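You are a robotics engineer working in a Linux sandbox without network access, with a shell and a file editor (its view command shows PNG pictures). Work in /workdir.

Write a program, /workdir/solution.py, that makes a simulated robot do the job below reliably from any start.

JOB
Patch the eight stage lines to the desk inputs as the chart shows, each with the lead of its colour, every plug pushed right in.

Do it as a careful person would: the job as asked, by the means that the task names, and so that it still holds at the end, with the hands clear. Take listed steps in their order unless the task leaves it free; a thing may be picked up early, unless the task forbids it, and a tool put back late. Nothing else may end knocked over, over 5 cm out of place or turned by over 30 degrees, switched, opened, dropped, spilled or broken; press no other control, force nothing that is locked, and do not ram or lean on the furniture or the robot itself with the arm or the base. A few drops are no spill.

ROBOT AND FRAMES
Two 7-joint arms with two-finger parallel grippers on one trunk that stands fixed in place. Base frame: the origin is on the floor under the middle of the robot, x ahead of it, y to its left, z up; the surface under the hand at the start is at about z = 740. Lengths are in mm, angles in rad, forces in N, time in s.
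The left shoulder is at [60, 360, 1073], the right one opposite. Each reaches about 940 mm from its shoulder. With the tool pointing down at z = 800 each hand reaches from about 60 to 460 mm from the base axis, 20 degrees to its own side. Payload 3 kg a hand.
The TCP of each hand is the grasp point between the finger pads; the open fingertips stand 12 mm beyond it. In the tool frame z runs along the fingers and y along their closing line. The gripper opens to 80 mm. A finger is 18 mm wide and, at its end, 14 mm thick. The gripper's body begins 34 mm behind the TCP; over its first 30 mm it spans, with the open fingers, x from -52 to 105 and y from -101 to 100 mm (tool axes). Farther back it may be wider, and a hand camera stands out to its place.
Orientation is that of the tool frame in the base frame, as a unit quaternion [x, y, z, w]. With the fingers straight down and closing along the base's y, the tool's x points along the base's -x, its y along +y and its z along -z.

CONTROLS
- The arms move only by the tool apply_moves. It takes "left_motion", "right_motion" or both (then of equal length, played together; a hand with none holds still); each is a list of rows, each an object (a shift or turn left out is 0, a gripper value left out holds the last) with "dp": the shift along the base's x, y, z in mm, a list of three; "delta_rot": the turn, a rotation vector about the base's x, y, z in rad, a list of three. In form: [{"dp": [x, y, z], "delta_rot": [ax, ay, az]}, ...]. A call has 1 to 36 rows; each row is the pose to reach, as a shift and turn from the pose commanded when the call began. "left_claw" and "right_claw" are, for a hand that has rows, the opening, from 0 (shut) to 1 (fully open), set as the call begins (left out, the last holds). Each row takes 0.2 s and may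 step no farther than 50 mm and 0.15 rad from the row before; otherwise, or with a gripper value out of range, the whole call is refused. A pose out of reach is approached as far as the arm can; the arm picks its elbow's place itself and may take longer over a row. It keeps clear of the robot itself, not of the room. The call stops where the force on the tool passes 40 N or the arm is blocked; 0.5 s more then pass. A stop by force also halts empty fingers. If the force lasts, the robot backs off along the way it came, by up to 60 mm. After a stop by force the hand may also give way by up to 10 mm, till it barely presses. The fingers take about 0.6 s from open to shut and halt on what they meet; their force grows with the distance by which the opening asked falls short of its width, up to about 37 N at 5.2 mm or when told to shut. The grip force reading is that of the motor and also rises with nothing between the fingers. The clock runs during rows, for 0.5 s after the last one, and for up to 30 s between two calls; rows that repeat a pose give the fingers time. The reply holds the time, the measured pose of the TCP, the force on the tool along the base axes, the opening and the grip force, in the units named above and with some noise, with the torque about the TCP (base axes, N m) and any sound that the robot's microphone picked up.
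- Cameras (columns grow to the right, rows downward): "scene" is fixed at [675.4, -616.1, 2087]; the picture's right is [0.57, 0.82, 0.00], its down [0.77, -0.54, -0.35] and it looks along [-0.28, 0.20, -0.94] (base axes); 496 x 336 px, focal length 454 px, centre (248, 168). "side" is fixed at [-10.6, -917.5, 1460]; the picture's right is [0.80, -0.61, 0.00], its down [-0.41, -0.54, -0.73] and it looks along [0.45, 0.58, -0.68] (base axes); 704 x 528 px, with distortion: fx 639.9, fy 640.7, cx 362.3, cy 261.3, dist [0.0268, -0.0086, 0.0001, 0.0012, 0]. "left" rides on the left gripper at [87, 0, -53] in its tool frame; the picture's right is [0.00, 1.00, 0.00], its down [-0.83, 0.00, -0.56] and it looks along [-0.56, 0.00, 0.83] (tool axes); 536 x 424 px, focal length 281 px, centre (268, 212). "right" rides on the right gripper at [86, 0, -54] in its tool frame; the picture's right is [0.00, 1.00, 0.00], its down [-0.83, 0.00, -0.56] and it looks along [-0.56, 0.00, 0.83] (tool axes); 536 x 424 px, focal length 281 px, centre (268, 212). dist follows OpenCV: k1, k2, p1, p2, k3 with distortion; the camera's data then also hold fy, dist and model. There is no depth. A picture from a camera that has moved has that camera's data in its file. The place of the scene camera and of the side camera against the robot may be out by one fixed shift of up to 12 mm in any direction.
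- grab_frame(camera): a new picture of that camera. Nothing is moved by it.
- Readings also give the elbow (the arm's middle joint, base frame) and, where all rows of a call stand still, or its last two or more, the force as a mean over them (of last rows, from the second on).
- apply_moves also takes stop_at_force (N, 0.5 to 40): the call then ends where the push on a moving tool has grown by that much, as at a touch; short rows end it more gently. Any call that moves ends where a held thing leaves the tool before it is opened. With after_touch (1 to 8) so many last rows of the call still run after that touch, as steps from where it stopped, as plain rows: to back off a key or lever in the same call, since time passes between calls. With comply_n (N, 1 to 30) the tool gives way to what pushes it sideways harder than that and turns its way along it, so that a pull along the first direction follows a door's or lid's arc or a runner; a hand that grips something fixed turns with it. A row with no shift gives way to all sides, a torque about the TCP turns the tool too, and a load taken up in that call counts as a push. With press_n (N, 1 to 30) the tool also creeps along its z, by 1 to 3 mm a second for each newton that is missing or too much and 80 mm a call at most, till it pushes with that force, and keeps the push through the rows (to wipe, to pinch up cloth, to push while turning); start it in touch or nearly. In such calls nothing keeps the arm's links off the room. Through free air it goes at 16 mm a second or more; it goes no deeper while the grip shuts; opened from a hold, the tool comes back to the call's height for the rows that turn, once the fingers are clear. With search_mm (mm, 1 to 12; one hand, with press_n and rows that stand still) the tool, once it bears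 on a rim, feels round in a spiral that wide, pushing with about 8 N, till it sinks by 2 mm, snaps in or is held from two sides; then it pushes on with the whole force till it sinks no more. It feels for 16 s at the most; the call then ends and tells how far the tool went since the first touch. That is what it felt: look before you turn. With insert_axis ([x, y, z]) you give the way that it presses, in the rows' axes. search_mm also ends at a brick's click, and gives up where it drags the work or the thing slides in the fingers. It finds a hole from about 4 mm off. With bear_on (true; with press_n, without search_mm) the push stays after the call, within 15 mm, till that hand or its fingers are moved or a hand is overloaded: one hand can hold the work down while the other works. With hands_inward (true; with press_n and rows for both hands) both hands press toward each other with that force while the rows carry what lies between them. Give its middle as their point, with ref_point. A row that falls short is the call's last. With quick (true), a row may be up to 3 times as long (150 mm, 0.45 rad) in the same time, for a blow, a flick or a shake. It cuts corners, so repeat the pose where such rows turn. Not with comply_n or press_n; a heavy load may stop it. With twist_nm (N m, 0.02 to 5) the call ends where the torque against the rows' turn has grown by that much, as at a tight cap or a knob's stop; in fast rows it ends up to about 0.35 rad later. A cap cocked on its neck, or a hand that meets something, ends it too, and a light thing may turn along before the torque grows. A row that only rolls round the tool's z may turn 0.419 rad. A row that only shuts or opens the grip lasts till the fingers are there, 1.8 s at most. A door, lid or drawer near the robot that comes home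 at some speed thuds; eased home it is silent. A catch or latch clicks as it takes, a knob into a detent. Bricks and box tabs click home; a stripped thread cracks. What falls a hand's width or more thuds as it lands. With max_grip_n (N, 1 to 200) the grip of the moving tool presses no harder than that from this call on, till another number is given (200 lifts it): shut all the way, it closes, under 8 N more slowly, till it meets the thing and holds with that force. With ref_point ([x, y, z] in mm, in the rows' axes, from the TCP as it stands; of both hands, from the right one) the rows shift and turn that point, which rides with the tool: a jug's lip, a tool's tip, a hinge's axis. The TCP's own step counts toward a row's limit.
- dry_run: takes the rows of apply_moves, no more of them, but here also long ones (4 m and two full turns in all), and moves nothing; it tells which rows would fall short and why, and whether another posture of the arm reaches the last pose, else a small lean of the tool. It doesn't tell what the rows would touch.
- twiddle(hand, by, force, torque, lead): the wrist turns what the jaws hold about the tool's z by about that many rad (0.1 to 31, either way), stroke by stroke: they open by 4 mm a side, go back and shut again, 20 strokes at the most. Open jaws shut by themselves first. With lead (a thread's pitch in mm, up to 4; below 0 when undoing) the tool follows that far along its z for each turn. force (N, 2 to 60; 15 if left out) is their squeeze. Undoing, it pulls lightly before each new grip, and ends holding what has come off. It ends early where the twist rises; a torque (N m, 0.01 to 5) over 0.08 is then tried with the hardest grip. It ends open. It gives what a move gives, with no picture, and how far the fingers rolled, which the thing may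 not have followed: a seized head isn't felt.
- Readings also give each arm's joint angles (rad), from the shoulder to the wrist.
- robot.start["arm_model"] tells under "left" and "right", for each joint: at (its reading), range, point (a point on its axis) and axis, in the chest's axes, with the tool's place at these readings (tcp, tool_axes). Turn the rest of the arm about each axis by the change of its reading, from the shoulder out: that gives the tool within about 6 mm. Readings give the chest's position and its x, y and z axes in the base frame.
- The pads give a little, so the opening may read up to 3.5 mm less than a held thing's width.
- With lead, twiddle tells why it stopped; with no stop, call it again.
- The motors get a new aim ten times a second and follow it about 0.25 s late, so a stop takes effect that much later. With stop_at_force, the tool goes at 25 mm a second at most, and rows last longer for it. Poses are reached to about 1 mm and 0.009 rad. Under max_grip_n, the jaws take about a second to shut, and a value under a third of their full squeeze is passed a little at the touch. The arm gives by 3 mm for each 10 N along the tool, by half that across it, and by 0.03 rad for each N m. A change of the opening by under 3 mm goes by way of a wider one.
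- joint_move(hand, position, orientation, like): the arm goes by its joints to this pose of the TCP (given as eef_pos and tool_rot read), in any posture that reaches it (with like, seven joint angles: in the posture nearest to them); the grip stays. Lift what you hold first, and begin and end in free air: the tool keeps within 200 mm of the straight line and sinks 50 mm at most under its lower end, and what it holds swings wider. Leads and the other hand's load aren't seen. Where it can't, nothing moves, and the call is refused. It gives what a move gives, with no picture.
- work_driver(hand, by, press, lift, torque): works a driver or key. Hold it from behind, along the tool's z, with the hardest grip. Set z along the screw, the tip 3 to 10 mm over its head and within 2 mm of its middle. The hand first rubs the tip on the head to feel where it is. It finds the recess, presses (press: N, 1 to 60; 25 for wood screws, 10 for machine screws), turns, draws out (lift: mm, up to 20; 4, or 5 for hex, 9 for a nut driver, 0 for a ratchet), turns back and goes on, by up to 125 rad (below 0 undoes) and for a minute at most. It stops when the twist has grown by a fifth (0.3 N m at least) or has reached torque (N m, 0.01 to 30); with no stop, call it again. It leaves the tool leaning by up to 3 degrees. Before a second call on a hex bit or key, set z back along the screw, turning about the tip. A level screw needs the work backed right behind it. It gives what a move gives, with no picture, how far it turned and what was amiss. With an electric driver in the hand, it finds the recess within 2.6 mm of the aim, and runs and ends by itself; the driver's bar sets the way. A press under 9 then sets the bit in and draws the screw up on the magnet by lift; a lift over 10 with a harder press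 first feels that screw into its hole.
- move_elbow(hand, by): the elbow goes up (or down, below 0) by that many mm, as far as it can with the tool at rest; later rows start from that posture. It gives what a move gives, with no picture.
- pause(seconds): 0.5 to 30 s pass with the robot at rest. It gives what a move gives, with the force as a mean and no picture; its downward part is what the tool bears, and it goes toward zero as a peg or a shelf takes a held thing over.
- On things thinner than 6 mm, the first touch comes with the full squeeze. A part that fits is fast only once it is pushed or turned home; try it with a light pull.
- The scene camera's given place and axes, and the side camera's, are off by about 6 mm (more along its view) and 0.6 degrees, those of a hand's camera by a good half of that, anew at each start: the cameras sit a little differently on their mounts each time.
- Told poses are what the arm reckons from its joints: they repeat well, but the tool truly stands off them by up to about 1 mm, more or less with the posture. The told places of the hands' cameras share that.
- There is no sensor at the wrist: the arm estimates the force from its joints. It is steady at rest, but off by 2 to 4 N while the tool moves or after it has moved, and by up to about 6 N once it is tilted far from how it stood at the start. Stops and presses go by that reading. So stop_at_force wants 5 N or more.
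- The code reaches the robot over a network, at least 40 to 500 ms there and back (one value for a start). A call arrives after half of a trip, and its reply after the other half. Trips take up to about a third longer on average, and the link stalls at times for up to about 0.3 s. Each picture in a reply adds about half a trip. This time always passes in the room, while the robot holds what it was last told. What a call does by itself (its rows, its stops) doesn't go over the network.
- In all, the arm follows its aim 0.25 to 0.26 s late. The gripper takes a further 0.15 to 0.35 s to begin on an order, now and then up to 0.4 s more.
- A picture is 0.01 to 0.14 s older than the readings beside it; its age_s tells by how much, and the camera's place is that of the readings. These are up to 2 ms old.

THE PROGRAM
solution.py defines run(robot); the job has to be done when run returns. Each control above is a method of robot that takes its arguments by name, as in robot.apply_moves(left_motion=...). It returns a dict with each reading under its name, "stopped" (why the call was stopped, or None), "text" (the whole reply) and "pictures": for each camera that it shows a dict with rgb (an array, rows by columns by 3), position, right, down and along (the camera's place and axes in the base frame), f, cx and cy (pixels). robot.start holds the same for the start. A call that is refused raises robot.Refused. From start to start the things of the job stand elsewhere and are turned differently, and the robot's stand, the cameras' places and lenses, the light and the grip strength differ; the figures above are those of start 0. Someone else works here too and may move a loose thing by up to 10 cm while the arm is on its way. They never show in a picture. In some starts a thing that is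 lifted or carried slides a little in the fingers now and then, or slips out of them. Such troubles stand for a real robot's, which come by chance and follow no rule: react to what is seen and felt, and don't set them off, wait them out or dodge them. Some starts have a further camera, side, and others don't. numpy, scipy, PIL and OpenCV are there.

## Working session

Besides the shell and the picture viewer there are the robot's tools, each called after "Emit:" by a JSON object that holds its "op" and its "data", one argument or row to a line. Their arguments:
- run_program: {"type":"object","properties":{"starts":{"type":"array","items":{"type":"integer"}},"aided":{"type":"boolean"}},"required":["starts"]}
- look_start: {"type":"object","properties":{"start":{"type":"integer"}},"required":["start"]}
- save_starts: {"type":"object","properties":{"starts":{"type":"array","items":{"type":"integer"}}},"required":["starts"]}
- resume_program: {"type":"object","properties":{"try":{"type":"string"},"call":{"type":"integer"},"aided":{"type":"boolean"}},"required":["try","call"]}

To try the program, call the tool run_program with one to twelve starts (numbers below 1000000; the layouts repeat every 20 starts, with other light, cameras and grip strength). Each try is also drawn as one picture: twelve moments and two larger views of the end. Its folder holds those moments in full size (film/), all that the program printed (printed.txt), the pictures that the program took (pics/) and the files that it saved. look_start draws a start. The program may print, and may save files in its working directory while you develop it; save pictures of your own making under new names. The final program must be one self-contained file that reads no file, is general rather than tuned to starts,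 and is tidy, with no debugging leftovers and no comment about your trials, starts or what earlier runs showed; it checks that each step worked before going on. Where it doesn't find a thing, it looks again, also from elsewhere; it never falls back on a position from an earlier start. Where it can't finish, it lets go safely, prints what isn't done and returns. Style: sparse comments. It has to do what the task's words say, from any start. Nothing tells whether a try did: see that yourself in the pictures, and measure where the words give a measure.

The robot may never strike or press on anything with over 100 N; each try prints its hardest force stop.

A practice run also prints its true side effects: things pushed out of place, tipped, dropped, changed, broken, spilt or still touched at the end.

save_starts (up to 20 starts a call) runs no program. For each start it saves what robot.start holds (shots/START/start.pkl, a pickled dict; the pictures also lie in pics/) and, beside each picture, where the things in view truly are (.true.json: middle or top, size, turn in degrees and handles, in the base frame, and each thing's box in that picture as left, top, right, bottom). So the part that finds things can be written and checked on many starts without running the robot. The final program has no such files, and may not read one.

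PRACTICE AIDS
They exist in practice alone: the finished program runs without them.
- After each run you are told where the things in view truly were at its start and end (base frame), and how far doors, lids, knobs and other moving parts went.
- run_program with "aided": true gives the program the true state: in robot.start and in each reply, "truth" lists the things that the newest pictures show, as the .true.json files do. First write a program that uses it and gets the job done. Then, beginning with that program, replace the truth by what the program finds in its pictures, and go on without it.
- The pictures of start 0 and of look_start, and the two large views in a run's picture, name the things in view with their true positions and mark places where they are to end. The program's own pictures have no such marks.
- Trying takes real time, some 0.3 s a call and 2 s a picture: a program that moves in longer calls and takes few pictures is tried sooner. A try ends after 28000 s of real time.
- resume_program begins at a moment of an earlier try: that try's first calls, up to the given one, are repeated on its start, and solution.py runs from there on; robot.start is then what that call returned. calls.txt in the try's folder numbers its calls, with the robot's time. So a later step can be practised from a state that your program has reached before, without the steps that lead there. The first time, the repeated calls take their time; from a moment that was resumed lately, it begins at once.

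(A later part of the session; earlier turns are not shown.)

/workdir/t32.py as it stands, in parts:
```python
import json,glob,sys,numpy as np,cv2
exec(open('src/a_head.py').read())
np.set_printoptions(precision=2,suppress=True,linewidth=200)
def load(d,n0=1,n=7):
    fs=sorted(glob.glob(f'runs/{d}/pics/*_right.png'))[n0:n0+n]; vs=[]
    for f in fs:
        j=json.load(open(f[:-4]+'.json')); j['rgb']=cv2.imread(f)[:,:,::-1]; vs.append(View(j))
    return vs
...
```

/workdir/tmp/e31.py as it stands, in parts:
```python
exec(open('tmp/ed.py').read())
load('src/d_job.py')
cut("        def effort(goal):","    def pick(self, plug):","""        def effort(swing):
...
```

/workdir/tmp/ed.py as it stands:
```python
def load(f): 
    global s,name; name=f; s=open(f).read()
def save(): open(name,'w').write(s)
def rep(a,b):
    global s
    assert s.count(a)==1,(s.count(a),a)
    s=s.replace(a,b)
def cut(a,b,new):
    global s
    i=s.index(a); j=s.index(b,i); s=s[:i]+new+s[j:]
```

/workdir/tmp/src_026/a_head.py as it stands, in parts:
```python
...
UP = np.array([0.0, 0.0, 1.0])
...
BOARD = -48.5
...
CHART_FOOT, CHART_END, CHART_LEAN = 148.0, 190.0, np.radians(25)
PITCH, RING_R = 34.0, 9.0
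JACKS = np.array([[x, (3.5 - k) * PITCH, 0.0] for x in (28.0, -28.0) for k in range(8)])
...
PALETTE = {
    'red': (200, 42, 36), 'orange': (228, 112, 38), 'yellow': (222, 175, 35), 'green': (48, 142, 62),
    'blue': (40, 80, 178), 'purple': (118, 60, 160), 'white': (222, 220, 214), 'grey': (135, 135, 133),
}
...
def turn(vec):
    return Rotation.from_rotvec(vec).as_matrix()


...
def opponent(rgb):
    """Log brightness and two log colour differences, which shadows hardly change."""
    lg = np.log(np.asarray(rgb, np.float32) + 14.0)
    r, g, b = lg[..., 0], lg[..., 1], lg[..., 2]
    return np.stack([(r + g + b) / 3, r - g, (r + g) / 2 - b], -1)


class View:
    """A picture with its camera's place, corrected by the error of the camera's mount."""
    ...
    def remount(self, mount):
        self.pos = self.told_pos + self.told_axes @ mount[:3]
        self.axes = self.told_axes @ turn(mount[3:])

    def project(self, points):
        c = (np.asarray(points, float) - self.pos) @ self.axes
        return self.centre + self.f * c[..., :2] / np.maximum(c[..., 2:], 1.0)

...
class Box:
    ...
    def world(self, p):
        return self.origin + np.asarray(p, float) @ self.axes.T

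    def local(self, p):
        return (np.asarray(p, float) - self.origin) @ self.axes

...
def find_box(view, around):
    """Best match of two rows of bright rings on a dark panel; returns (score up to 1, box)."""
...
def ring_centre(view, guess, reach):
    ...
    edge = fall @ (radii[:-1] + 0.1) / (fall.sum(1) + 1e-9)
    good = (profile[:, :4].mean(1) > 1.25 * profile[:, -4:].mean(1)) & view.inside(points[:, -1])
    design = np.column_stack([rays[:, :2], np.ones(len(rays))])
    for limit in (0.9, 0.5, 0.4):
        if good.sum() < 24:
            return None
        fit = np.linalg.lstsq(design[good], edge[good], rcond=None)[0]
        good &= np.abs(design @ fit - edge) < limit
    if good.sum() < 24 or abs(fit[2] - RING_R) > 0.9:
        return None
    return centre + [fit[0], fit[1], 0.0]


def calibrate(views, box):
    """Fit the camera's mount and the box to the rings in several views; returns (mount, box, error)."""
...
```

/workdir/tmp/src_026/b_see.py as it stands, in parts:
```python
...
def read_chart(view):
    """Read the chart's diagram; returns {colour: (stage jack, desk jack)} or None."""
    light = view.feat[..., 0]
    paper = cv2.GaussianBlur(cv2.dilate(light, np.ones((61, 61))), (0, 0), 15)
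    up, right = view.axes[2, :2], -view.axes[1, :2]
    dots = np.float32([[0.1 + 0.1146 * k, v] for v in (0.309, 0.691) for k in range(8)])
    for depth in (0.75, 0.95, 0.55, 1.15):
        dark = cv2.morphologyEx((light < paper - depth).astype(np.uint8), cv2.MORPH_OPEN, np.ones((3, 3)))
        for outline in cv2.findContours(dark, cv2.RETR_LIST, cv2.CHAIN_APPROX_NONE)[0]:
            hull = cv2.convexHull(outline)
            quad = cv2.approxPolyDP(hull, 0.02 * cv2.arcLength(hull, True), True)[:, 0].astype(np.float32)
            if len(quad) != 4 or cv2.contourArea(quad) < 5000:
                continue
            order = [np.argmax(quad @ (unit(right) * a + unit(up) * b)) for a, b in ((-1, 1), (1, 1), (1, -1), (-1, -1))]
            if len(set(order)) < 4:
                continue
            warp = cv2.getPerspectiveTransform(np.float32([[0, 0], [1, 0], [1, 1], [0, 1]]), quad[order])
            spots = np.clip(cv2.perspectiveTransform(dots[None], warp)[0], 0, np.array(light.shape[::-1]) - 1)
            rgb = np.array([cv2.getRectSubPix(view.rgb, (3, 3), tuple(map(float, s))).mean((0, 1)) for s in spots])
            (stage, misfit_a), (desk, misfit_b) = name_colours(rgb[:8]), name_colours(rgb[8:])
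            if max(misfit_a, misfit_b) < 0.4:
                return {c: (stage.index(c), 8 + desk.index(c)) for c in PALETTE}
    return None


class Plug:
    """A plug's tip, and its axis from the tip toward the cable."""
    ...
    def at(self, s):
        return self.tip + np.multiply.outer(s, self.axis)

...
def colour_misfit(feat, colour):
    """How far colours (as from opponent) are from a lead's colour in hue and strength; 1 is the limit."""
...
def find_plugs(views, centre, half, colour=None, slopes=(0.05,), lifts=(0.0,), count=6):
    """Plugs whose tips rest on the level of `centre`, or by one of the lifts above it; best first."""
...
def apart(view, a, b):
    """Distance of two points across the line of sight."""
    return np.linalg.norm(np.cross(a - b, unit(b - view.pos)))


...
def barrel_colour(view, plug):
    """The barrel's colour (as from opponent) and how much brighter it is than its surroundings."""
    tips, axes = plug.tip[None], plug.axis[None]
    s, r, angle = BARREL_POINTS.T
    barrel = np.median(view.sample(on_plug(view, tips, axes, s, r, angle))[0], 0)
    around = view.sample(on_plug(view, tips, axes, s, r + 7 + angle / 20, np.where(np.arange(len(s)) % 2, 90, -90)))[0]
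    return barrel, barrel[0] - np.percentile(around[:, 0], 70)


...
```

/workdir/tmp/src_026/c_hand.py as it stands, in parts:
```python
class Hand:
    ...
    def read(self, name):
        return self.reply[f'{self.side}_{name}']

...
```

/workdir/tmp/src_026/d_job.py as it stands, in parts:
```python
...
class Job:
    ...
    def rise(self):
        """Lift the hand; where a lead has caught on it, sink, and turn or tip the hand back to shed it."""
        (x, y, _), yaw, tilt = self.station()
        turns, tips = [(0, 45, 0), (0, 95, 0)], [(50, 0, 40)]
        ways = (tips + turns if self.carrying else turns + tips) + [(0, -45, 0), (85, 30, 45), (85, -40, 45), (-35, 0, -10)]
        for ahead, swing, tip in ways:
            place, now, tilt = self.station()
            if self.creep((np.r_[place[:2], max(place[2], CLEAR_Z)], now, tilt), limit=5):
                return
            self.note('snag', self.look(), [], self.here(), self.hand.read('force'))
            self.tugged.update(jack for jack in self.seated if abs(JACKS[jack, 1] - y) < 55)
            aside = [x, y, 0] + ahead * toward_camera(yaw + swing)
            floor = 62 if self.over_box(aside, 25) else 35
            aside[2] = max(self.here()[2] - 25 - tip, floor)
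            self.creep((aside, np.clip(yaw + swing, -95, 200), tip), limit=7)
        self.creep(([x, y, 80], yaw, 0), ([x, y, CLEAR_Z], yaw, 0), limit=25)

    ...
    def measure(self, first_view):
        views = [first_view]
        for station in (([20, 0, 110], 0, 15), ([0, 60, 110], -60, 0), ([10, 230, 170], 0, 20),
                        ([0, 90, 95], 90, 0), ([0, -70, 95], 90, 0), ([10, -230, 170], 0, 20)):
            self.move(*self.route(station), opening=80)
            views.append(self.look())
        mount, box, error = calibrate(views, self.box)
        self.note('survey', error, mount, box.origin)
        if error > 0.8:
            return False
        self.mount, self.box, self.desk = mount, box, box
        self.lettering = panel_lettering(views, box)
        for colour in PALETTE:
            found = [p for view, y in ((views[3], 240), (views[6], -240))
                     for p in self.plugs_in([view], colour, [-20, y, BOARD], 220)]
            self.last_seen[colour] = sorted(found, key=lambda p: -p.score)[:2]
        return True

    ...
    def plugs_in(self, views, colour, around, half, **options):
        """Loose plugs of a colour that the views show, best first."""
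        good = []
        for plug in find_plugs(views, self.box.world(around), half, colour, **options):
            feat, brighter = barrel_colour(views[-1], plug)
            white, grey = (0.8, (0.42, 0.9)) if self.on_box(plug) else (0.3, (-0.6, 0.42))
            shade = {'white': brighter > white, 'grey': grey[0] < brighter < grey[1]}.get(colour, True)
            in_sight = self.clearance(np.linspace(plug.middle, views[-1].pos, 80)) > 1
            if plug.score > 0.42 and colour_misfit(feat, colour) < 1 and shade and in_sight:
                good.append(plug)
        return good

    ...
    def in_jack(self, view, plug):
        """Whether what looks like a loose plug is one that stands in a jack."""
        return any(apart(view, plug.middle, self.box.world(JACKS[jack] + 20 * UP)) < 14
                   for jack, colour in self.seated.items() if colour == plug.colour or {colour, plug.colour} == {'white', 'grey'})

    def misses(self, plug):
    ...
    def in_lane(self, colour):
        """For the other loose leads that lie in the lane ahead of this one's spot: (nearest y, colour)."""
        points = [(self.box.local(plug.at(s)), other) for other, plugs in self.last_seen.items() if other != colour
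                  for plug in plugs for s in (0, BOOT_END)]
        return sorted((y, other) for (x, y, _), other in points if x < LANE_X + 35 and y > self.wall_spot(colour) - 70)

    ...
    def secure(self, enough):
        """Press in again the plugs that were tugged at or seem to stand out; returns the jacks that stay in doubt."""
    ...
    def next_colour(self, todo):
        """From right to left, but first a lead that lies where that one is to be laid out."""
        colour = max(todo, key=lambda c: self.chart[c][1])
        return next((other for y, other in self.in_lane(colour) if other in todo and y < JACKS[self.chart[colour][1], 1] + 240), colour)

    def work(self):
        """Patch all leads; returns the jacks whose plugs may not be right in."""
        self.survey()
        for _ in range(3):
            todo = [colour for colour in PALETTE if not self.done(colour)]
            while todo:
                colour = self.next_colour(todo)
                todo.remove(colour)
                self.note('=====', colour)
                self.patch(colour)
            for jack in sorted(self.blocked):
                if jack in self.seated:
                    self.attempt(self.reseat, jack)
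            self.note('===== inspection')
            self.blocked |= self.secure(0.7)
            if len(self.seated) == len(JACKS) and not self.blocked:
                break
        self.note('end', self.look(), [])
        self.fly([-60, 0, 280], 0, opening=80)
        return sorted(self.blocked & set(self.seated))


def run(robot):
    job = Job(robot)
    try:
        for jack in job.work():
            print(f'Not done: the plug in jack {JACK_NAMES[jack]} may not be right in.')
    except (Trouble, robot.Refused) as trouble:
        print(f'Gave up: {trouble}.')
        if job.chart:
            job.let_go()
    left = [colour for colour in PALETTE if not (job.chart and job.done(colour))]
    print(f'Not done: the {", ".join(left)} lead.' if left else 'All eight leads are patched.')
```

View /workdir/tmp/o.png

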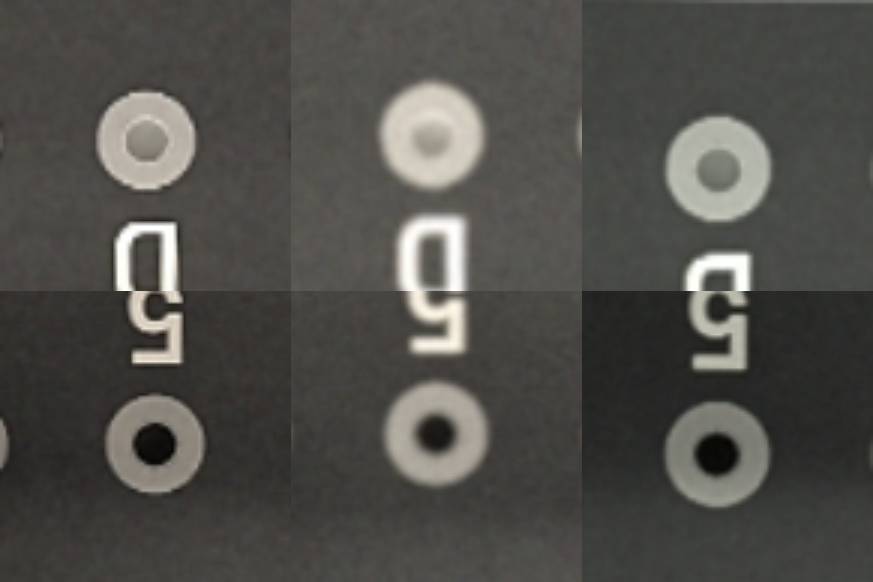

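```bash
cd /workdir && grep -h "^survey" runs/02[0-6]_start*/log.txt | grep -v inf | sed -E 's/survey ([0-9.]{5})[0-9]*/\1/' | cut -c1-90; cat > tmp/e32.py <<'EOF'
exec(open('tmp/ed.py').read())
load('src/a_head.py')
rep("PITCH, RING_R = 34.0, 9.0","PITCH, RING_R = 34.0, 8.5")
rep("abs(fit[2] - RING_R) > 0.9","abs(fit[2] - RING_R) > 1.4")
save()
EOF
python3 tmp/e32.py; cat > t34.py <<'EOF'
from t32 import *
import warnings,re
for d in sorted(glob.glob('runs/02[56]_start*')):
    d=d[5:]; vs=load(d); sc,box=find_box(vs[0],[500,-280]); m,b,e=calibrate(vs,box)
    old=[l for l in open(f'runs/{d}/log.txt') if l.startswith('survey')][0].strip()
    print(d,round(sc,2),round(e,2),m[:3].round(1),np.degrees(m[3:]).round(2),b.origin.round(1),'|',re.sub(r'(\d\.\d\d)\d+',r'\1',old)[6:])
EOF
python3 t34.py 2>&1 | cut -c1-200
```

```text
0.150 [-1.8 -0.1 -5.7 -0.   0.  -0. ] [ 460.6 -220.2  796.8]
0.268 [ 3.  -2.5 -6.8 -0.  -0.   0. ] [ 460.2 -320.5  796.3]
0.139 [ 2.1  0.1  2.9  0.  -0.  -0. ] [ 510.3 -170.3  797.3]
0.214 [ 1.8  1.9  3.7  0.  -0.   0. ] [ 511.7 -270.5  798.8]
0.082 [ 1.9 -3.1  5.1 -0.   0.  -0. ] [ 509.8 -319.1  797.9]
0.167 [ 0.6  0.3  1.4 -0.  -0.  -0. ] [ 510.9 -270.2  797.3]
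0.198 [-0.2  0.2  4.8  0.  -0.  -0. ] [ 459.8 -219.   797.3]
0.135 [ 1.1 -7.3  1.5  0.  -0.   0. ] [ 459.1 -222.8  797.2]
0.130 [-1.4 -4.7 -3.4  0.  -0.   0. ] [ 460.4 -169.2  797. ]
0.258 [ 3.2 -2.7 -0.2 -0.  -0.  -0. ] [ 460.9 -168.2  797.7]
0.119 [-1.5  0.1 -3.2 -0.  -0.   0. ] [ 459.4 -221.6  797. ]
0.224 [ 1.   1.1 -3.9  0.   0.  -0. ] [ 559.6 -251.3  797.2]
0.166 [-0.  -2.6 -4.4 -0.   0.  -0. ] [ 509.8 -170.7  797.2]
0.127 [ 1.6  4.1 -7.4 -0.   0.  -0. ] [ 458.9 -219.8  796.7]
0.176 [-0.6 -1.7  4.5 -0.   0.   0. ] [ 461.9 -312.7  798.2]
0.143 [-2.5 -0.5  7.7 -0.   0.   0. ] [ 460.3 -219.4  797.7]
0.141 [-2.8 -2.3 -0.3  0.   0.   0. ] [ 461.1 -320.6  797.7]
0.187 [-1.2 -1.9 -0.5  0.   0.   0. ] [ 460.2 -169.9  797.2]
0.329 [-2.1 -2.   3.1  0.  -0.  -0. ] [ 509.1 -169.7  796.7]
0.377 [ 0.6 -0.4  3.4  0.   0.   0. ] [ 509.8 -169.5  795.4]
0.181 [ 3.6 -0.3 -2.4 -0.  -0.  -0. ] [ 508.8 -270.2  797.1]
0.170 [ 0.2  0.1  4.4  0.  -0.   0. ] [ 510.4 -220.5  797. ]
0.259 [-0.3 -0.4  2.4 -0.  -0.  -0. ] [ 511.1 -320.8  797.5]
0.115 [-0.5  0.3 -0.1 -0.   0.   0. ] [ 510.3 -268.5  798.2]
0.121 [-0.9  0.1 -5.2 -0.   0.  -0. ] [ 461.1 -220.2  797.1]
0.202 [-5.5  0.8  2.2  0.   0.   0. ] [ 458.6 -223.5  798.3]
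0.097 [ 2.3  1.7 -4.6  0.   0.   0. ] [ 561.7 -271.   796.1]
0.151 [-2.5 -2.1 -4.5  0.  -0.   0. ] [ 460.4 -168.9  796.9]
0.093 [ 0.2  0.6 -2.4  0.  -0.  -0. ] [ 460.5 -220.3  797. ]
0.207 [-0.4  1.3 -0.6 -0.   0.   0. ] [ 509.4 -367.7  797.3]
0.199 [ 1.3  0.4  2.8  0.  -0.  -0. ] [ 559.5 -249.3  797.7]
025_start58 1.0 0.17 [-0.  -2.6 -4.3] [-0.24  0.3  -0.31] [ 509.8 -170.7  797.2] |  0.16 [-0.  -2.6 -4.4 -0.   0.  -0. ] [ 509.8 -170.7  797.2]
025_start59 0.85 0.13 [ 1.6  4.1 -7.4] [-0.51  0.58 -0.06] [ 458.9 -219.8  796.7] |  0.12 [ 1.6  4.1 -7.4 -0.   0.  -0. ] [ 458.9 -219.8  796.7]
025_start60 1.0 0.18 [-0.6 -1.7  4.5] [-0.18  0.01  0.05] [ 461.9 -312.7  798.2] |  0.17 [-0.6 -1.7  4.5 -0.   0.   0. ] [ 461.9 -312.7  798.2]
025_start61 1.0 0.14 [-2.5 -0.5  7.7] [-0.44  0.22  0.11] [ 460.3 -219.4  797.7] |  0.14 [-2.5 -0.5  7.7 -0.   0.   0. ] [ 460.3 -219.4  797.7]
025_start62 1.0 0.14 [-2.8 -2.3 -0.3] [0.25 0.5  0.23] [ 461.1 -320.6  797.7] |  0.14 [-2.8 -2.3 -0.3  0.   0.   0. ] [ 461.1 -320.6  797.7]
025_start63 1.0 0.19 [-1.2 -1.9 -0.5] [0.08 0.26 0.3 ] [ 460.2 -169.9  797.2] |  0.18 [-1.2 -1.9 -0.5  0.   0.   0. ] [ 460.2 -169.9  797.2]
025_start64 1.0 0.33 [-2.1 -2.   3.1] [ 0.46 -0.12 -0.08] [ 509.1 -169.7  796.7] |  0.32 [-2.1 -2.   3.1  0.  -0.  -0. ] [ 509.1 -169.7  796.7]
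025_start65 1.0 0.38 [ 0.6 -0.4  3.4] [0.03 0.21 0.07] [ 509.8 -169.5  795.4] |  0.37 [ 0.6 -0.4  3.4  0.   0.   0. ] [ 509.8 -169.5  795.4]
026_start66 1.0 0.18 [ 3.6 -0.3 -2.4] [-0.19 -0.03 -0.21] [ 508.8 -270.2  797.1] |  0.18 [ 3.6 -0.3 -2.4 -0.  -0.  -0. ] [ 508.8 -270.2  797.1]
026_start67 1.0 0.17 [0.2 0.1 4.4] [ 0.17 -0.28  0.1 ] [ 510.4 -220.5  797. ] |  0.17 [ 0.2  0.1  4.4  0.  -0.   0. ] [ 510.4 -220.5  797. ]
026_start68 1.0 0.26 [-0.3 -0.4  2.4] [-0.58 -0.25 -0.39] [ 511.1 -320.8  797.5] |  0.25 [-0.3 -0.4  2.4 -0.  -0.  -0. ] [ 511.1 -320.8  797.5]
026_start69 1.0 0.12 [-0.5  0.3 -0.1] [-0.1   0.16  0.64] [ 510.3 -268.5  798.2] |  0.11 [-0.5  0.3 -0.1 -0.   0.   0. ] [ 510.3 -268.5  798.2]
026_start70 0.99 0.12 [-0.9  0.1 -5.2] [-0.18  0.07 -0.45] [ 461.1 -220.2  797.1] |  0.12 [-0.9  0.1 -5.2 -0.   0.  -0. ] [ 461.1 -220.2  797.1]
026_start71 1.0 0.2 [-5.5  0.8  2.2] [0.13 0.26 0.22] [ 458.6 -223.5  798.2] |  0.20 [-5.5  0.8  2.2  0.   0.   0. ] [ 458.6 -223.5  798.3]
026_start72 0.98 0.16 [ 2.8 -1.1 -7.4] [-0.35 -0.05 -0.19] [ 459.9 -170.3  797.1] |  inf [0. 0. 0. 0. 0. 0.] [ 460.  -174.   797.5]
026_start73 0.99 0.1 [ 2.3  1.7 -4.6] [0.19 0.11 0.15] [ 561.7 -271.   796.1] |  0.09 [ 2.3  1.7 -4.6  0.   0.   0. ] [ 561.7 -271.   796.1]
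026_start74 1.0 0.15 [-2.5 -2.1 -4.5] [ 0.04 -0.04  0.05] [ 460.4 -168.9  796.9] |  0.15 [-2.5 -2.1 -4.5  0.  -0.   0. ] [ 460.4 -168.9  796.9]
026_start75 1.0 0.09 [ 0.2  0.6 -2.4] [ 0.16 -0.14 -0.12] [ 460.5 -220.3  797. ] |  0.09 [ 0.2  0.6 -2.4  0.  -0.  -0. ] [ 460.5 -220.3  797. ]
026_start76 1.0 0.21 [-0.4  1.3 -0.6] [-0.5   0.21  0.07] [ 509.4 -367.7  797.3] |  0.20 [-0.4  1.3 -0.6 -0.   0.   0. ] [ 509.4 -367.7  797.3]
026_start77 1.0 0.2 [1.3 0.4 2.8] [ 0.11 -0.01 -0.22] [ 559.5 -249.3  797.7] |  0.19 [ 1.3  0.4  2.8  0.  -0.  -0. ] [ 559.5 -249.3  797.7]
```

```bash
cd /workdir && cat > t35.py <<'EOF'
from t32 import *
rng=np.random.default_rng(1)
for d in ('026_start72','025_start59','025_start65','026_start74','026_start71','026_start73'):
    base=load(d); sc,box=find_box(base[0],[500,-280]); m0,b0,e0=calibrate(base,box)
    truth=[(v.pos.copy(),v.axes.copy()) for v in base]
    for z in (-17,-12,13,18):
        err=np.r_[rng.normal(0,5,2),z,rng.normal(0,np.radians(.6),3)]
        for v,(p,a) in zip(base,truth):
            v.told_axes=a@turn(-err[3:]); v.told_pos=p-v.told_axes@err[:3]; v.remount(np.zeros(6))
        sc,box=find_box(base[0],[500,-280]); m,b,e=calibrate(base,box)
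        print(d,err[:3].round(),np.degrees(err[3:]).round(1),'score',round(sc,2),'off',(box.origin-b0.origin).round(),'err',round(e,2),(m-err)[:3].round(1),(b.origin-b0.origin).round(1))
EOF
python3 t35.py 2>&1 | cut -c1-200
```

```text
026_start72 [  2.   4. -17.] [ 0.2 -0.8  0.5] score 0.74 off [ 0. -2.  0.] err 0.16 [-0. -0.  0.] [ 0.  0. -0.]
026_start72 [  2.  -3. -12.] [0.3 0.2 0.2] score 0.92 off [ 8. -8.  0.] err 0.16 [ 0. -0.  0.] [ 0. -0. -0.]
026_start72 [ 0.  3. 13.] [-0.4 -0.1 -0.3] score 0.97 off [-8.  2.  0.] err 0.16 [-0.  0. -0.] [ 0. -0.  0.]
026_start72 [ 3.  0. 18.] [-0.2 -0.5 -0.2] score 0.81 off [-6.  4.  0.] err 0.16 [-0.  0. -0.] [ 0. -0.  0.]
025_start59 [  0.  -1. -17.] [ 0.8  0.6 -1.6] score 0.91 off [13. -2.  1.] err 0.13 [-0. -0.  0.] [ 0. -0. -0.]
025_start59 [ -9.  -1. -12.] [-0.3  0.1  0.1] score 0.86 off [1. 6. 1.] err 0.13 [ 0.  0. -0.] [-0.  0.  0.]
025_start59 [11. -6. 13.] [-0.2  1.2  0.4] score 0.98 off [  1. -18.   1.] err 0.13 [-0.  0. -0.] [ 0. -0.  0.]
025_start59 [ 3. -3. 18.] [-1.   0.1  0.1] score 0.92 off [-9. -2.  1.] err 0.13 [-0.  0. -0.] [ 0. -0.  0.]
025_start65 [ -6.  -3. -17.] [-0.  -0.6 -0.1] score 0.86 off [4. 8. 2.] err 0.38 [-0. -0.  0.] [-0.  0. -0.]
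025_start65 [  0.   0. -12.] [-0.3  0.4  0.5] score 0.77 off [-4. -6.  2.] err 0.38 [ 0. -0.  0.] [-0.  0. -0.]
025_start65 [ 2. -4. 13.] [ 0.4 -0.3  0.5] score 0.9 off [4. 6. 2.] err 0.38 [-0.  0. -0.] [ 0. -0.  0.]
025_start65 [-5.  5. 18.] [-0.  -0.7 -0.2] score 0.92 off [-8. 16.  2.] err 0.95 [ 15.3 -16.3  -8.4] [-15.3  15.4   3.1]
026_start74 [  0.   1. -17.] [-0.6 -0.7  0.1] score 0.76 off [-2. -1.  1.] err 0.15 [-0. -0.  0.] [-0.  0. -0.]
026_start74 [ -2.   1. -12.] [ 0.5 -1.   0.2] score 0.96 off [4. 7. 1.] err 0.15 [-0. -0.  0.] [ 0.  0. -0.]
026_start74 [ 6. -1. 13.] [-0.5  0.5  0.2] score 0.99 off [-6. -7.  1.] err 0.15 [-0.  0. -0.] [ 0. -0.  0.]
026_start74 [ 4. -2. 18.] [-0.9 -0.1 -0.3] score 0.89 off [-8.  1.  1.] err 0.15 [-0.  0. -0.] [ 0. -0.  0.]
026_start71 [  4.   1. -17.] [-1.  -0.7  0.5] score 0.71 off [-5. -3. -1.] err 0.2 [-0. -0.  0.] [-0.  0. -0.]
026_start71 [  3.  -3. -12.] [-0.   0.3  0.3] score 0.94 off [ 7. -7. -1.] err 0.2 [-0. -0.  0.] [-0.  0. -0.]
026_start71 [ 4.  1. 13.] [-0.1 -0.2  0.6] score 0.97 off [-5. -3. -1.] err 0.2 [-0.  0. -0.] [ 0. -0.  0.]
026_start71 [-11.  -1.  18.] [ 0.  -0.9  0.2] score 0.75 off [-5. 19. -1.] err 1.1 [ 16.1 -16.6  -4. ] [-16.2  16.5  -1.9]
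026_start73 [ -3.   4. -17.] [-0.1  0.4  0.7] score 0.64 off [ -6. -33.   1.] err 0.09 [-0.  0.  0.] [  0. -34.   0.]
026_start73 [  2.  -4. -12.] [-0.9  1.1 -0.1] score 0.81 off [ -4. -11.   1.] err 0.1 [ 0.  0. -0.] [ 0. -0.  0.]
026_start73 [-3.  1. 13.] [-0.1  0.5  0. ] score 0.98 off [-4. -1.  1.] err 0.1 [ 0.  0. -0.] [ 0. -0.  0.]
026_start73 [ 0. -4. 18.] [ 0.3 -0.6  0.4] score 0.75 off [6. 5. 1.] err 0.1 [-0.  0. -0.] [ 0. -0.  0.]
```

```bash
cd /workdir && cat > t36.py <<'EOF'
import glob,re,collections
rows=collections.defaultdict(list)
for f in sorted(glob.glob('runs/02[56]_start*/log.txt')):
    L=[l for l in open(f) if not l.startswith('    #')]; col=None; first=False
    if not any(l.startswith('=====') for l in L): continue
    bx=re.findall(r'\[ *([\d.]+) +(-[\d.]+)',[l for l in L if l.startswith('survey')][0])[-1]
    for i,l in enumerate(L):
        if l.startswith('====='): col=l.split()[1]; first=True
        if '_partner' in l and first and 'array' in l:
            m=re.search(r'array\(\[ *(-?\d+)\., +(-?\d+)\., +(-?\d+)\.\]\), .hd., (-?\d+)',l); first=False
            g=next(x for x in L[i:] if x.startswith(('grip','no grip')) or 'TROUBLE' in x)
            c=re.search(r'(\d+\.\d)',g); 
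            rows[col].append(f"{f[14:16]}@{bx[0][:2]},{bx[1][1:3]}:({m[1]},{m[2]})h{m[4]} {'NO' if g.startswith('no') else ''}{c[1] if c else 'T'}")
for c,r in rows.items(): print(c); print('  '+' | '.join(r))
EOF
python3 t36.py; grep -h PRESS runs/02[56]_start*/log.txt | wc -l; for f in runs/02[56]_start*/log.txt; do sed -n '/===== inspection/,$p' $f | grep -c snag; done | tr '\n' ' '
```

```text
white
  58@50,17:(-107,51)h115 1.2 | 59@45,21:(-113,51)h113 1.6 | 60@46,31:(-118,43)h122 0.9 | 61@46,21:(-110,50)h114 1.0 | 62@46,32:(-117,46)h125 1.8 | 63@46,16:(-108,58)h112 1.3 | 64@50,16:(-116,51)h114 1.0 | 65@50,16:(-112,49)h109 1.6 | 66@50,27:(-107,55)h112 1.2 | 67@51,22:(-117,50)h116 1.0 | 68@51,32:(-174,-44)h177 NO6.0 | 69@51,26:(-95,67)h96 NO16.4 | 70@46,22:(-110,51)h115 1.0 | 71@45,22:(-120,50)h117 1.0 | 73@56,27:(-106,55)h109 2.7 | 74@46,16:(-174,-56)h-178 NO5.6 | 75@46,22:(-117,40)h126 0.8 | 76@50,36:(-113,60)h112 1.2 | 77@55,24:(-154,-30)h-175 1.2
blue
  58@50,17:(-130,59)h110 1.0 | 59@45,21:(-104,91)h129 3.1 | 60@46,31:(-120,71)h109 2.0 | 61@46,21:(-116,45)h102 1.4 | 62@46,32:(-103,81)h127 NO6.0 | 63@46,16:(-104,92)h129 3.1 | 64@50,16:(-102,68)h127 NO9.8 | 65@50,16:(-109,77)h133 1.9 | 66@50,27:(-124,78)h113 2.0 | 67@51,22:(-114,78)h111 2.7 | 68@51,32:(-115,62)h104 1.9 | 69@51,26:(-113,59)h100 3.0 | 70@46,22:(-104,84)h131 2.7 | 71@45,22:(-119,61)h102 1.9 | 73@56,27:(-110,61)h96 NO5.7 | 74@46,16:(-111,68)h107 5.1 | 75@46,22:(-105,78)h130 2.7 | 76@50,36:(-120,50)h101 2.1 | 77@55,24:(-105,71)h102 NO14.1
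yellow
  58@50,17:(-119,177)h120 0.0 | 59@45,21:(-121,175)h122 0.0 | 60@46,31:(-127,178)h125 0.0 | 61@46,21:(-153,138)h159 0.0 | 62@46,32:(-127,169)h123 0.0 | 63@46,16:(-131,176)h122 0.0 | 64@50,16:(-124,180)h121 0.0 | 65@50,16:(-125,181)h117 0.0 | 66@50,27:(-121,178)h117 0.0 | 67@51,22:(-120,175)h121 0.0 | 68@51,32:(-122,179)h120 0.0 | 69@51,26:(-125,187)h116 0.0 | 70@46,22:(-132,175)h123 0.0 | 71@45,22:(-116,179)h118 0.0 | 73@56,27:(-120,180)h121 0.0 | 74@46,16:(-122,182)h117 0.0 | 75@46,22:(-131,171)h123 0.0 | 76@50,36:(-154,106)h-179 1.9 | 77@55,24:(-121,178)h119 0.0
grey
  58@50,17:(-140,116)h109 0.0 | 59@45,21:(-133,116)h113 0.3 | 60@46,31:(-130,120)h111 0.0 | 61@46,21:(-130,119)h113 0.0 | 62@46,32:(-121,128)h108 0.6 | 63@46,16:(-119,112)h98 1.0 | 64@50,16:(-133,116)h109 0.0 | 65@50,16:(-137,124)h103 0.0 | 66@50,27:(-140,120)h107 0.0 | 67@51,22:(-137,114)h111 0.0 | 68@51,32:(-136,122)h110 0.0 | 69@51,26:(-133,125)h112 0.0 | 70@46,22:(-111,135)h100 1.6 | 71@45,22:(-131,110)h101 0.3 | 73@56,27:(-132,103)h103 1.7 | 74@46,16:(-134,120)h114 0.0 | 75@46,22:(-135,114)h115 0.0 | 76@50,36:(-135,116)h112 0.3 | 77@55,24:(-133,119)h112 0.0
green
  58@50,17:(-126,150)h112 0.0 | 59@45,21:(-126,148)h114 0.0 | 60@46,31:(-124,159)h112 0.0 | 61@46,21:(-122,150)h113 0.0 | 62@46,32:(-125,146)h115 0.0 | 63@46,16:(-123,153)h112 0.0 | 64@50,16:(-128,155)h107 0.0 | 65@50,16:(-130,155)h107 0.0 | 66@50,27:(-123,148)h110 0.2 | 67@51,22:(-120,156)h110 0.0 | 68@51,32:(-121,156)h110 0.0 | 69@51,26:(-125,155)h113 0.0 | 70@46,22:(-123,150)h114 0.0 | 71@45,22:(-123,158)h112 0.0 | 73@56,27:(-119,157)h107 0.0 | 74@46,16:(-124,151)h113 0.0 | 75@46,22:(-122,151)h111 0.0 | 76@50,36:(-124,161)h109 0.0 | 77@55,24:(-124,153)h106 0.0
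purple
  58@50,17:(-181,159)h121 0.0 | 59@45,21:(-134,205)h113 0.0 | 60@46,31:(-126,216)h114 0.3 | 61@46,21:(-125,222)h113 0.0 | 62@46,32:(-127,218)h111 0.4 | 63@46,16:(-131,197)h107 0.0 | 64@50,16:(-127,209)h109 0.0 | 65@50,16:(-101,169)h102 0.6 | 66@50,27:(-121,199)h100 0.0 | 67@51,22:(-180,179)h123 0.0 | 68@51,32:(-132,209)h116 0.4 | 69@51,26:(-131,221)h115 0.5 | 70@46,22:(-112,203)h103 0.4 | 71@45,22:(-178,170)h123 0.0 | 73@56,27:(-130,209)h112 0.0 | 74@46,16:(-129,207)h116 0.5 | 75@46,22:(-120,212)h110 0.5 | 76@50,36:(-132,221)h116 0.5 | 77@55,24:(-125,194)h106 0.0
red
  58@50,17:(-93,253)h136 0.0 | 59@45,21:(-111,257)h139 0.0 | 60@46,31:(-103,252)h142 0.0 | 61@46,21:(-133,205)h108 0.0 | 62@46,32:(-123,242)h114 0.1 | 63@46,16:(-97,269)h138 0.0 | 64@50,16:(-102,257)h139 0.0 | 65@50,16:(-138,226)h113 0.0 | 66@50,27:(-113,261)h138 0.0 | 67@51,22:(-124,230)h107 0.5 | 68@51,32:(-124,245)h112 0.2 | 69@51,26:(-128,242)h108 0.0 | 70@46,22:(-126,250)h114 0.0 | 71@45,22:(-129,243)h107 0.0 | 73@56,27:(-124,244)h107 0.2 | 74@46,16:(-125,211)h105 0.0 | 75@46,22:(-127,245)h109 0.1 | 76@50,36:(-129,234)h104 0.0 | 77@55,24:(-95,267)h134 0.0
orange
  58@50,17:(-180,233)h128 0.0 | 59@45,21:(-134,276)h111 0.0 | 60@46,31:(-117,273)h108 0.0 | 61@46,21:(-179,238)h124 0.0 | 62@46,32:(-186,202)h124 0.8 | 63@46,16:(-111,274)h105 0.0 | 64@50,16:(-181,231)h126 0.0 | 65@50,16:(-125,288)h110 0.0 | 66@50,27:(-179,236)h126 0.0 | 67@51,22:(-139,276)h121 0.0 | 68@51,32:(-177,232)h128 0.0 | 69@51,26:(-125,290)h114 0.0 | 70@46,22:(-126,230)h103 0.0 | 71@45,22:(-180,207)h131 0.4 | 73@56,27:(-135,273)h119 0.0 | 74@46,16:(-176,246)h130 0.0 | 75@46,22:(-133,279)h118 0.0 | 76@50,36:(-122,259)h-179 1.0 | 77@55,24:(-135,275)h119 0.0
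142
0 0 0 0 2 0 0 0 0 0 0 0 2 0 0 0 0 0 0 0 
```

```bash
cd /workdir && cat > tmp/e33.py <<'EOF'
exec(open('tmp/ed.py').read())
load('src/d_job.py')
rep("""        mount, box, error = calibrate(views, self.box)
""","""        # The first fit may be a whole jack off; it corrects the camera, and with that the search is sure.
        calibrate(views, self.box)
        mount, box, error = calibrate(views, find_box(first_view, self.box.origin)[1])
""")
rep("""            self.tugged.update(jack for jack in self.seated if abs(JACKS[jack, 1] - y) < 55)
""","""            near = {colour for jack, colour in self.seated.items() if abs(JACKS[jack, 1] - y) < 55}
            self.tugged.update(jack for jack, colour in self.seated.items() if colour in near)
""")
rep("""            self.blocked |= self.secure(0.7)
""","""            self.tugged.update(self.seated)
            self.blocked |= self.secure(0.7)
""")
rep("""    print(f'Not done: the {", ".join(left)} lead.' if left else 'All eight leads are patched.')""",
"""    print(f'Not done: these leads are not patched: {", ".join(left)}.' if left else 'All eight leads are patched.')""")
rep("""        ways = (tips + turns if self.carrying else turns + tips) + [(0, -45, 0), (85, 30, 45), (85, -40, 45), (-35, 0, -10)]
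        for ahead, swing, tip in ways:
""","""        ways = tips + turns if self.carrying else turns + tips
        for ahead, swing, tip in ways + [(0, -45, 0), (85, 30, 45), (85, -40, 45), (-35, 0, -10)]:
""")
rep("""        return any(apart(view, plug.middle, self.box.world(JACKS[jack] + 20 * UP)) < 14
                   for jack, colour in self.seated.items() if colour == plug.colour or {colour, plug.colour} == {'white', 'grey'})
""","""        alike = ('white', 'grey') if plug.colour in ('white', 'grey') else (plug.colour,)
        return any(apart(view, plug.middle, self.box.world(JACKS[jack] + 20 * UP)) < 14
                   for jack, colour in self.seated.items() if colour in alike)
""")
rep("""        return next((other for y, other in self.in_lane(colour) if other in todo and y < JACKS[self.chart[colour][1], 1] + 240), colour)
""","""        lane_end = JACKS[self.chart[colour][1], 1] + 240
        return next((other for y, other in self.in_lane(colour) if other in todo and y < lane_end), colour)
""")
save()
EOF
python3 tmp/e33.py; sed -i 's/m,b,e=calibrate(base,box)$/calibrate(base,box); m,b,e=calibrate(base,find_box(base[0],box.origin)[1])/' t35.py; python3 t35.py 2>&1 | awk '{print $1,$(NF-8),$(NF-7),$(NF-6),$(NF-5),$(NF-4),$(NF-3),$(NF-2),$(NF-1),$NF}' | tail -14; ls shots | tr '\n' ' '
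cat > t37.py <<'EOF'
import pickle,glob,numpy as np,collections
exec(open('src/a_head.py').read()); exec(open('src/b_see.py').read())
R=collections.defaultdict(list); M=collections.defaultdict(list)
for f in sorted(glob.glob('runs/02[0-6]_start*/n*_lead.pkl')+glob.glob('runs/02[0-6]_start*/n*_pick.pkl')+glob.glob('runs/02[0-6]_start*/n*_partner.pkl')):
    o=pickle.load(open(f,'rb')); v=View(o['pictures']['right'],o['mount']); b=Box(*o['box'])
    for p in o['plugs'][:1]:
        p=Plug(*p)
        if p.score<0.5 or b.local(p.middle)[2]>-20: continue
        feat,br=barrel_colour(v,p); R[p.colour,f.split('_')[-1][:-4]].append((br,f))
        own=colour_misfit(feat,p.colour); oth=min((colour_misfit(feat,c),c) for c in PALETTE if c!=p.colour and {c,p.colour}!={'white','grey'})
        M[p.colour].append((float(own),float(oth[0]),oth[1]))
for k in sorted(R):
    if k[0] in('white','grey'):
        a=np.array([x for x,_ in R[k]]); print(k,len(a),np.percentile(a,[0,5,50,95,100]).round(2))
for c,m in M.items():
    a=np.array([x[:2] for x in m]); print(c,len(a),'own',np.percentile(a[:,0],[50,95,100]).round(2),'other',np.percentile(a[:,1],[0,5,50]).round(2),min(m,key=lambda x:x[1])[2])
EOF
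python3 t37.py
```

```text
025_start65 err 0.38 [-0. 0. -0.] [ 0. -0. 0.]
025_start65 err 0.95 [ 15.3 -16.3 -8.4] [-15.3 15.4 3.1]
026_start74 1.] err 0.15 [-0. -0. 0.] [-0. 0. -0.]
026_start74 err 0.15 [-0. -0. 0.] [ 0. 0. -0.]
026_start74 0.15 [ 0. 0. -0.] [ 0. -0. 0.]
026_start74 err 0.15 [-0. 0. -0.] [ 0. -0. 0.]
026_start71 -1.] err 0.2 [-0. -0. 0.] [-0. 0. -0.]
026_start71 -1.] err 0.2 [-0. -0. 0.] [-0. 0. -0.]
026_start71 -1.] err 0.2 [-0. 0. -0.] [0. 0. 0.]
026_start71 0.69 [ 15.3 -14. -15. ] [-15. 15.2 8.9]
026_start73 0.1 [ 0. -0. 0.] [ 0. -0. -0.]
026_start73 0.1 [ 0. 0. -0.] [ 0. -0. 0.]
026_start73 0.1 [ 0. 0. -0.] [ 0. -0. 0.]
026_start73 err 0.1 [-0. 0. -0.] [ 0. -0. 0.]
0 1 10 11 12 13 14 15 16 17 18 19 2 3 4 5 6 7 8 9 ('grey', 'lead') 47 [-0.01  0.04  0.13  0.31  0.39]
('grey', 'partner') 29 [0.12 0.13 0.17 0.24 0.39]
('grey', 'pick') 61 [0.1  0.12 0.17 0.23 0.37]
('white', 'lead') 31 [0.33 0.4  0.52 0.57 0.59]
('white', 'partner') 45 [0.39 0.49 0.63 0.84 0.91]
('white', 'pick') 75 [0.15 0.45 0.57 0.75 0.94]
white 151 own [0.36 0.63 0.72] other [1.43 1.48 1.64] orange
blue 171 own [0.2  0.44 0.67] other [1.97 2.29 2.68] grey
yellow 151 own [0.06 0.24 0.61] other [0.96 1.03 1.13] orange
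grey 137 own [0.26 0.54 0.61] other [1.49 1.53 1.71] orange
green 133 own [0.11 0.29 0.46] other [2.23 2.34 2.55] grey
purple 132 own [0.21 0.46 0.61] other [1.72 1.83 2.  ] grey
red 128 own [0.15 0.25 0.28] other [1.55 1.61 1.74] orange
orange 128 own [0.09 0.28 0.36] other [0.83 0.98 1.15] yellow
```

```bash
cd /workdir && cat > t38.py <<'EOF'
from t32 import *
import re
exec(open('src/b_see.py').read())
for d in sorted(glob.glob('runs/02[0-256]_start*')):
    d=d[5:]; vs=load(d,1,8); sc,box=find_box(vs[0],[500,-280]); m,b,e=calibrate(vs[:7],box); out=[]
    for v,y in ((vs[3],240),(vs[6],-240)):
        for p in find_plugs([v],b.world([-20,y,BOARD]),220,'grey'):
            f,br=barrel_colour(v,p)
            if p.score>0.42 and colour_misfit(f,'grey')<1: out.append(f"{'W' if y>0 else 'G'} s{p.score:.2f} b{br:.2f} L{np.exp(f[0])-14:.0f} m{colour_misfit(f,'grey'):.2f}")
    vs[7].remount(m); mis=[]
    old=name_colours
    def name_colours(rgb):
        r=old(rgb); mis.append(round(float(r[1]),2)); return r
    c=read_chart(vs[7]); name_colours=old
    print(d[-2:],' | '.join(out),'chart',bool(c),mis)
EOF
python3 t38.py 2>&1 | cut -c1-200
```

```text
41 W s0.63 b0.52 L196 m0.32 | W s0.62 b0.54 L199 m0.35 | G s0.53 b0.18 L85 m0.32 | G s0.52 b0.18 L87 m0.31 chart True [1.04, 1.09, 0.26, 0.22]
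42 W s0.67 b0.46 L240 m0.13 | W s0.65 b0.48 L243 m0.13 | G s0.55 b0.12 L124 m0.21 | G s0.54 b0.17 L123 m0.20 | G s0.42 b-0.04 L147 m0.30 chart True [0.21, 0.22]
45 W s0.67 b0.47 L251 m0.13 | W s0.67 b0.45 L253 m0.08 | G s0.56 b0.16 L117 m0.45 | G s0.55 b0.13 L121 m0.47 chart True [1.01, 1.36, 0.26, 0.27]
46 W s0.68 b0.53 L220 m0.41 | W s0.67 b0.53 L220 m0.41 | W s0.42 b-0.04 L122 m0.37 | G s0.56 b0.17 L101 m0.34 | G s0.55 b0.17 L95 m0.34 chart True [0.27, 0.2]
48 W s0.69 b0.53 L213 m0.15 | W s0.68 b0.54 L226 m0.17 | G s0.55 b0.11 L119 m0.23 | G s0.54 b0.14 L119 m0.23 chart True [0.22, 0.22]
49 W s0.68 b0.52 L208 m0.38 | W s0.68 b0.52 L211 m0.37 | G s0.56 b0.17 L95 m0.39 | G s0.56 b0.13 L92 m0.37 chart True [1.62, 0.96, 0.2, 0.22]
50 W s0.65 b0.47 L251 m0.04 | W s0.65 b0.49 L251 m0.06 | G s0.53 b0.16 L126 m0.50 | G s0.51 b0.12 L127 m0.49 chart True [0.28, 0.25]
51 W s0.69 b0.44 L253 m0.01 | W s0.69 b0.43 L254 m0.00 | G s0.56 b0.15 L140 m0.14 | G s0.56 b0.09 L143 m0.17 chart True [0.25, 0.26]
52 W s0.62 b0.41 L253 m0.03 | W s0.62 b0.42 L254 m0.01 | G s0.55 b0.14 L138 m0.24 | G s0.53 b0.17 L131 m0.22 chart True [0.26, 0.27]
54 W s0.68 b0.50 L233 m0.14 | W s0.67 b0.50 L240 m0.11 | G s0.55 b0.14 L115 m0.18 | G s0.55 b0.15 L109 m0.19 chart True [0.26, 0.23]
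55 W s0.67 b0.54 L196 m0.48 | W s0.65 b0.55 L206 m0.49 | G s0.56 b0.08 L96 m0.51 | G s0.54 b0.15 L93 m0.48 chart True [0.22, 0.19]
57 W s0.66 b0.53 L226 m0.39 | W s0.65 b0.51 L235 m0.35 | W s0.46 b-0.06 L118 m0.30 | G s0.55 b0.13 L123 m0.39 | G s0.54 b0.10 L126 m0.39 | G s0.42 b0.02 L107 m0.26 chart True [0.24, 0.22]
58 W s0.68 b0.53 L216 m0.17 | W s0.67 b0.54 L216 m0.14 | G s0.55 b0.16 L110 m0.04 | G s0.54 b0.13 L107 m0.03 chart True [1.24, 1.1, 0.25, 0.22]
59 W s0.66 b0.46 L243 m0.10 | W s0.63 b0.47 L249 m0.07 | G s0.55 b0.16 L120 m0.36 | G s0.52 b0.11 L120 m0.34 chart True [0.26, 0.26]
60 W s0.64 b0.49 L232 m0.43 | W s0.62 b0.49 L238 m0.35 | G s0.53 b0.16 L135 m0.59 | G s0.52 b0.12 L135 m0.58 chart True [0.26, 0.25]
61 W s0.66 b0.36 L254 m0.01 | W s0.65 b0.36 L254 m0.00 | G s0.55 b0.16 L137 m0.24 | G s0.50 b-0.05 L112 m0.22 chart True [0.22, 0.2]
62 W s0.65 b0.54 L211 m0.46 | W s0.65 b0.51 L196 m0.52 | W s0.43 b-0.04 L109 m0.20 | G s0.56 b0.15 L115 m0.49 | G s0.52 b0.13 L115 m0.51 | G s0.42 b-0.04 L98 m0.13 chart True [1.29, 1.09, 0.27, 0.19]
63 W s0.67 b0.54 L216 m0.44 | W s0.67 b0.57 L230 m0.40 | G s0.56 b0.18 L111 m0.42 | G s0.53 b-0.11 L85 m0.42 chart True [0.83, 1.15, 1.32, 1.42, 0.22, 0.22]
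64 W s0.65 b0.53 L202 m0.30 | W s0.64 b0.52 L208 m0.31 | W s0.43 b-0.06 L110 m0.48 | G s0.55 b0.15 L106 m0.32 | G s0.49 b0.13 L112 m0.32 chart True [0.96, 1.32, 0.3, 0.25]
65 W s0.69 b0.55 L190 m0.48 | W s0.66 b0.54 L190 m0.50 | G s0.53 b0.15 L101 m0.48 | G s0.53 b0.08 L96 m0.47 chart True [0.92, 1.19, 1.57, 1.16, 0.23, 0.23]
66 W s0.62 b0.48 L240 m0.25 | W s0.61 b0.50 L243 m0.24 | G s0.53 b0.18 L128 m0.42 | G s0.50 b0.10 L122 m0.42 chart True [0.22, 0.19]
67 W s0.64 b0.54 L198 m0.06 | W s0.63 b0.54 L189 m0.07 | G s0.54 b0.18 L89 m0.12 | G s0.53 b0.16 L90 m0.11 chart True [0.3, 0.24]
68 W s0.66 b0.52 L222 m0.08 | W s0.65 b0.53 L226 m0.10 | G s0.55 b0.20 L118 m0.19 | G s0.53 b0.12 L112 m0.21 | G s0.43 b-0.01 L143 m0.49 chart True [0.27, 0.25]
69 W s0.66 b0.49 L231 m0.43 | W s0.66 b0.48 L230 m0.47 | G s0.56 b0.10 L92 m0.59 | G s0.55 b0.16 L93 m0.57 chart True [1.46, 1.03, 0.29, 0.25]
70 W s0.66 b0.54 L198 m0.55 | W s0.66 b0.53 L199 m0.57 | G s0.52 b0.14 L92 m0.54 | G s0.52 b0.14 L95 m0.54 chart True [1.15, 1.09, 0.28, 0.27]
71 W s0.65 b0.53 L199 m0.35 | W s0.65 b0.55 L198 m0.32 | G s0.52 b0.13 L105 m0.35 | G s0.51 b0.12 L108 m0.35 chart True [0.25, 0.24]
72 W s0.70 b0.54 L225 m0.28 | W s0.69 b0.52 L227 m0.29 | W s0.60 b0.35 L119 m0.55 | G s0.59 b0.11 L100 m0.30 | G s0.57 b0.14 L97 m0.28 | G s0.43 b-0.00 L90 m0.32 chart False [1.13, 1.26]
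73 W s0.63 b0.46 L225 m0.13 | W s0.62 b0.44 L227 m0.14 | G s0.52 b0.18 L112 m0.34 | G s0.51 b0.17 L115 m0.34 chart True [1.21, 1.17, 0.25, 0.24]
74 W s0.63 b0.50 L245 m0.11 | W s0.60 b0.48 L244 m0.11 | G s0.52 b0.15 L113 m0.26 | G s0.51 b0.15 L120 m0.24 | G s0.42 b0.54 L129 m0.31 chart True [0.25, 0.21]
75 W s0.70 b0.54 L190 m0.21 | W s0.68 b0.53 L192 m0.23 | G s0.57 b0.17 L114 m0.22 | G s0.57 b0.17 L118 m0.22 | G s0.42 b-0.03 L101 m0.44 chart True [0.24, 0.22]
76 W s0.69 b0.54 L200 m0.31 | W s0.69 b0.50 L198 m0.30 | G s0.54 b0.11 L115 m0.20 | G s0.54 b0.11 L119 m0.19 | G s0.43 b-0.02 L107 m0.37 chart True [1.5, 0.96, 0.27, 0.23]
77 W s0.69 b0.52 L192 m0.16 | W s0.67 b0.54 L202 m0.16 | G s0.58 b0.15 L86 m0.20 | G s0.54 b0.08 L87 m0.20 | G s0.46 b0.17 L109 m0.40 chart True [0.24, 0.2]
```

```bash
cd /workdir && cat > tmp/e34.py <<'EOF'
exec(open('tmp/ed.py').read())
load('src/b_see.py')
rep("""    return barrel, barrel[0] - np.percentile(around[:, 0], 70)
""","""    burnt_out = max(barrel[0] - opponent([215] * 3)[0], 0)
    return barrel, barrel[0] + 1.3 * burnt_out - np.percentile(around[:, 0], 70)
""")
rep("max(misfit_a, misfit_b) < 0.4","max(misfit_a, misfit_b) < 0.5")
save()
load('src/d_job.py')
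rep("""            if plug.score > 0.42 and colour_misfit(feat, colour) < 1 and shade and in_sight:
""","""            hue = colour_misfit(feat, colour) <= min(1, *(colour_misfit(feat, other) for other in PALETTE))
            if plug.score > 0.42 and hue and shade and in_sight:
""")
save()
EOF
python3 tmp/e34.py; cat >> t37.py <<'EOF'
print('rejected',{c:sum(x[0]>x[1] for x in m) for c,m in M.items()})
EOF
python3 t37.py | grep -E "rejected|\('"; cat > t39.py <<'EOF'
from t32 import *
exec(open('src/b_see.py').read())
vs=load('026_start72'); sc,box=find_box(vs[0],[500,-280]); m,b,e=calibrate(vs,box); v=vs[3]; k=2
im=cv2.resize(v.rgb[:,:,::-1],None,fx=k,fy=k,interpolation=cv2.INTER_CUBIC)
for p in find_plugs([v],b.world([-20,240,BOARD]),220,'grey'):
    f,br=barrel_colour(v,p); u=((v.project(p.at(np.array([0,72.])))+.5)*k).astype(int)
    cv2.arrowedLine(im,tuple(map(int,u[1])),tuple(map(int,u[0])),(255,0,255),1); cv2.putText(im,f'{p.score:.2f} {br:.2f}',tuple(map(int,u[1])),0,.5,(255,0,255),1)
cv2.imwrite('tmp/o.png',im)
EOF
python3 t39.py
```

```text
('grey', 'lead') 47 [-0.01  0.04  0.13  0.31  0.39]
('grey', 'partner') 29 [0.12 0.13 0.17 0.24 0.39]
('grey', 'pick') 61 [0.1  0.12 0.17 0.23 0.37]
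('white', 'lead') 31 [0.5  0.52 0.6  0.71 0.72]
('white', 'partner') 45 [0.52 0.56 0.68 0.89 0.98]
('white', 'pick') 75 [0.15 0.51 0.61 0.82 0.94]
rejected {'white': 0, 'blue': 0, 'yellow': 0, 'grey': 0, 'green': 0, 'purple': 0, 'red': 0, 'orange': 0}
```

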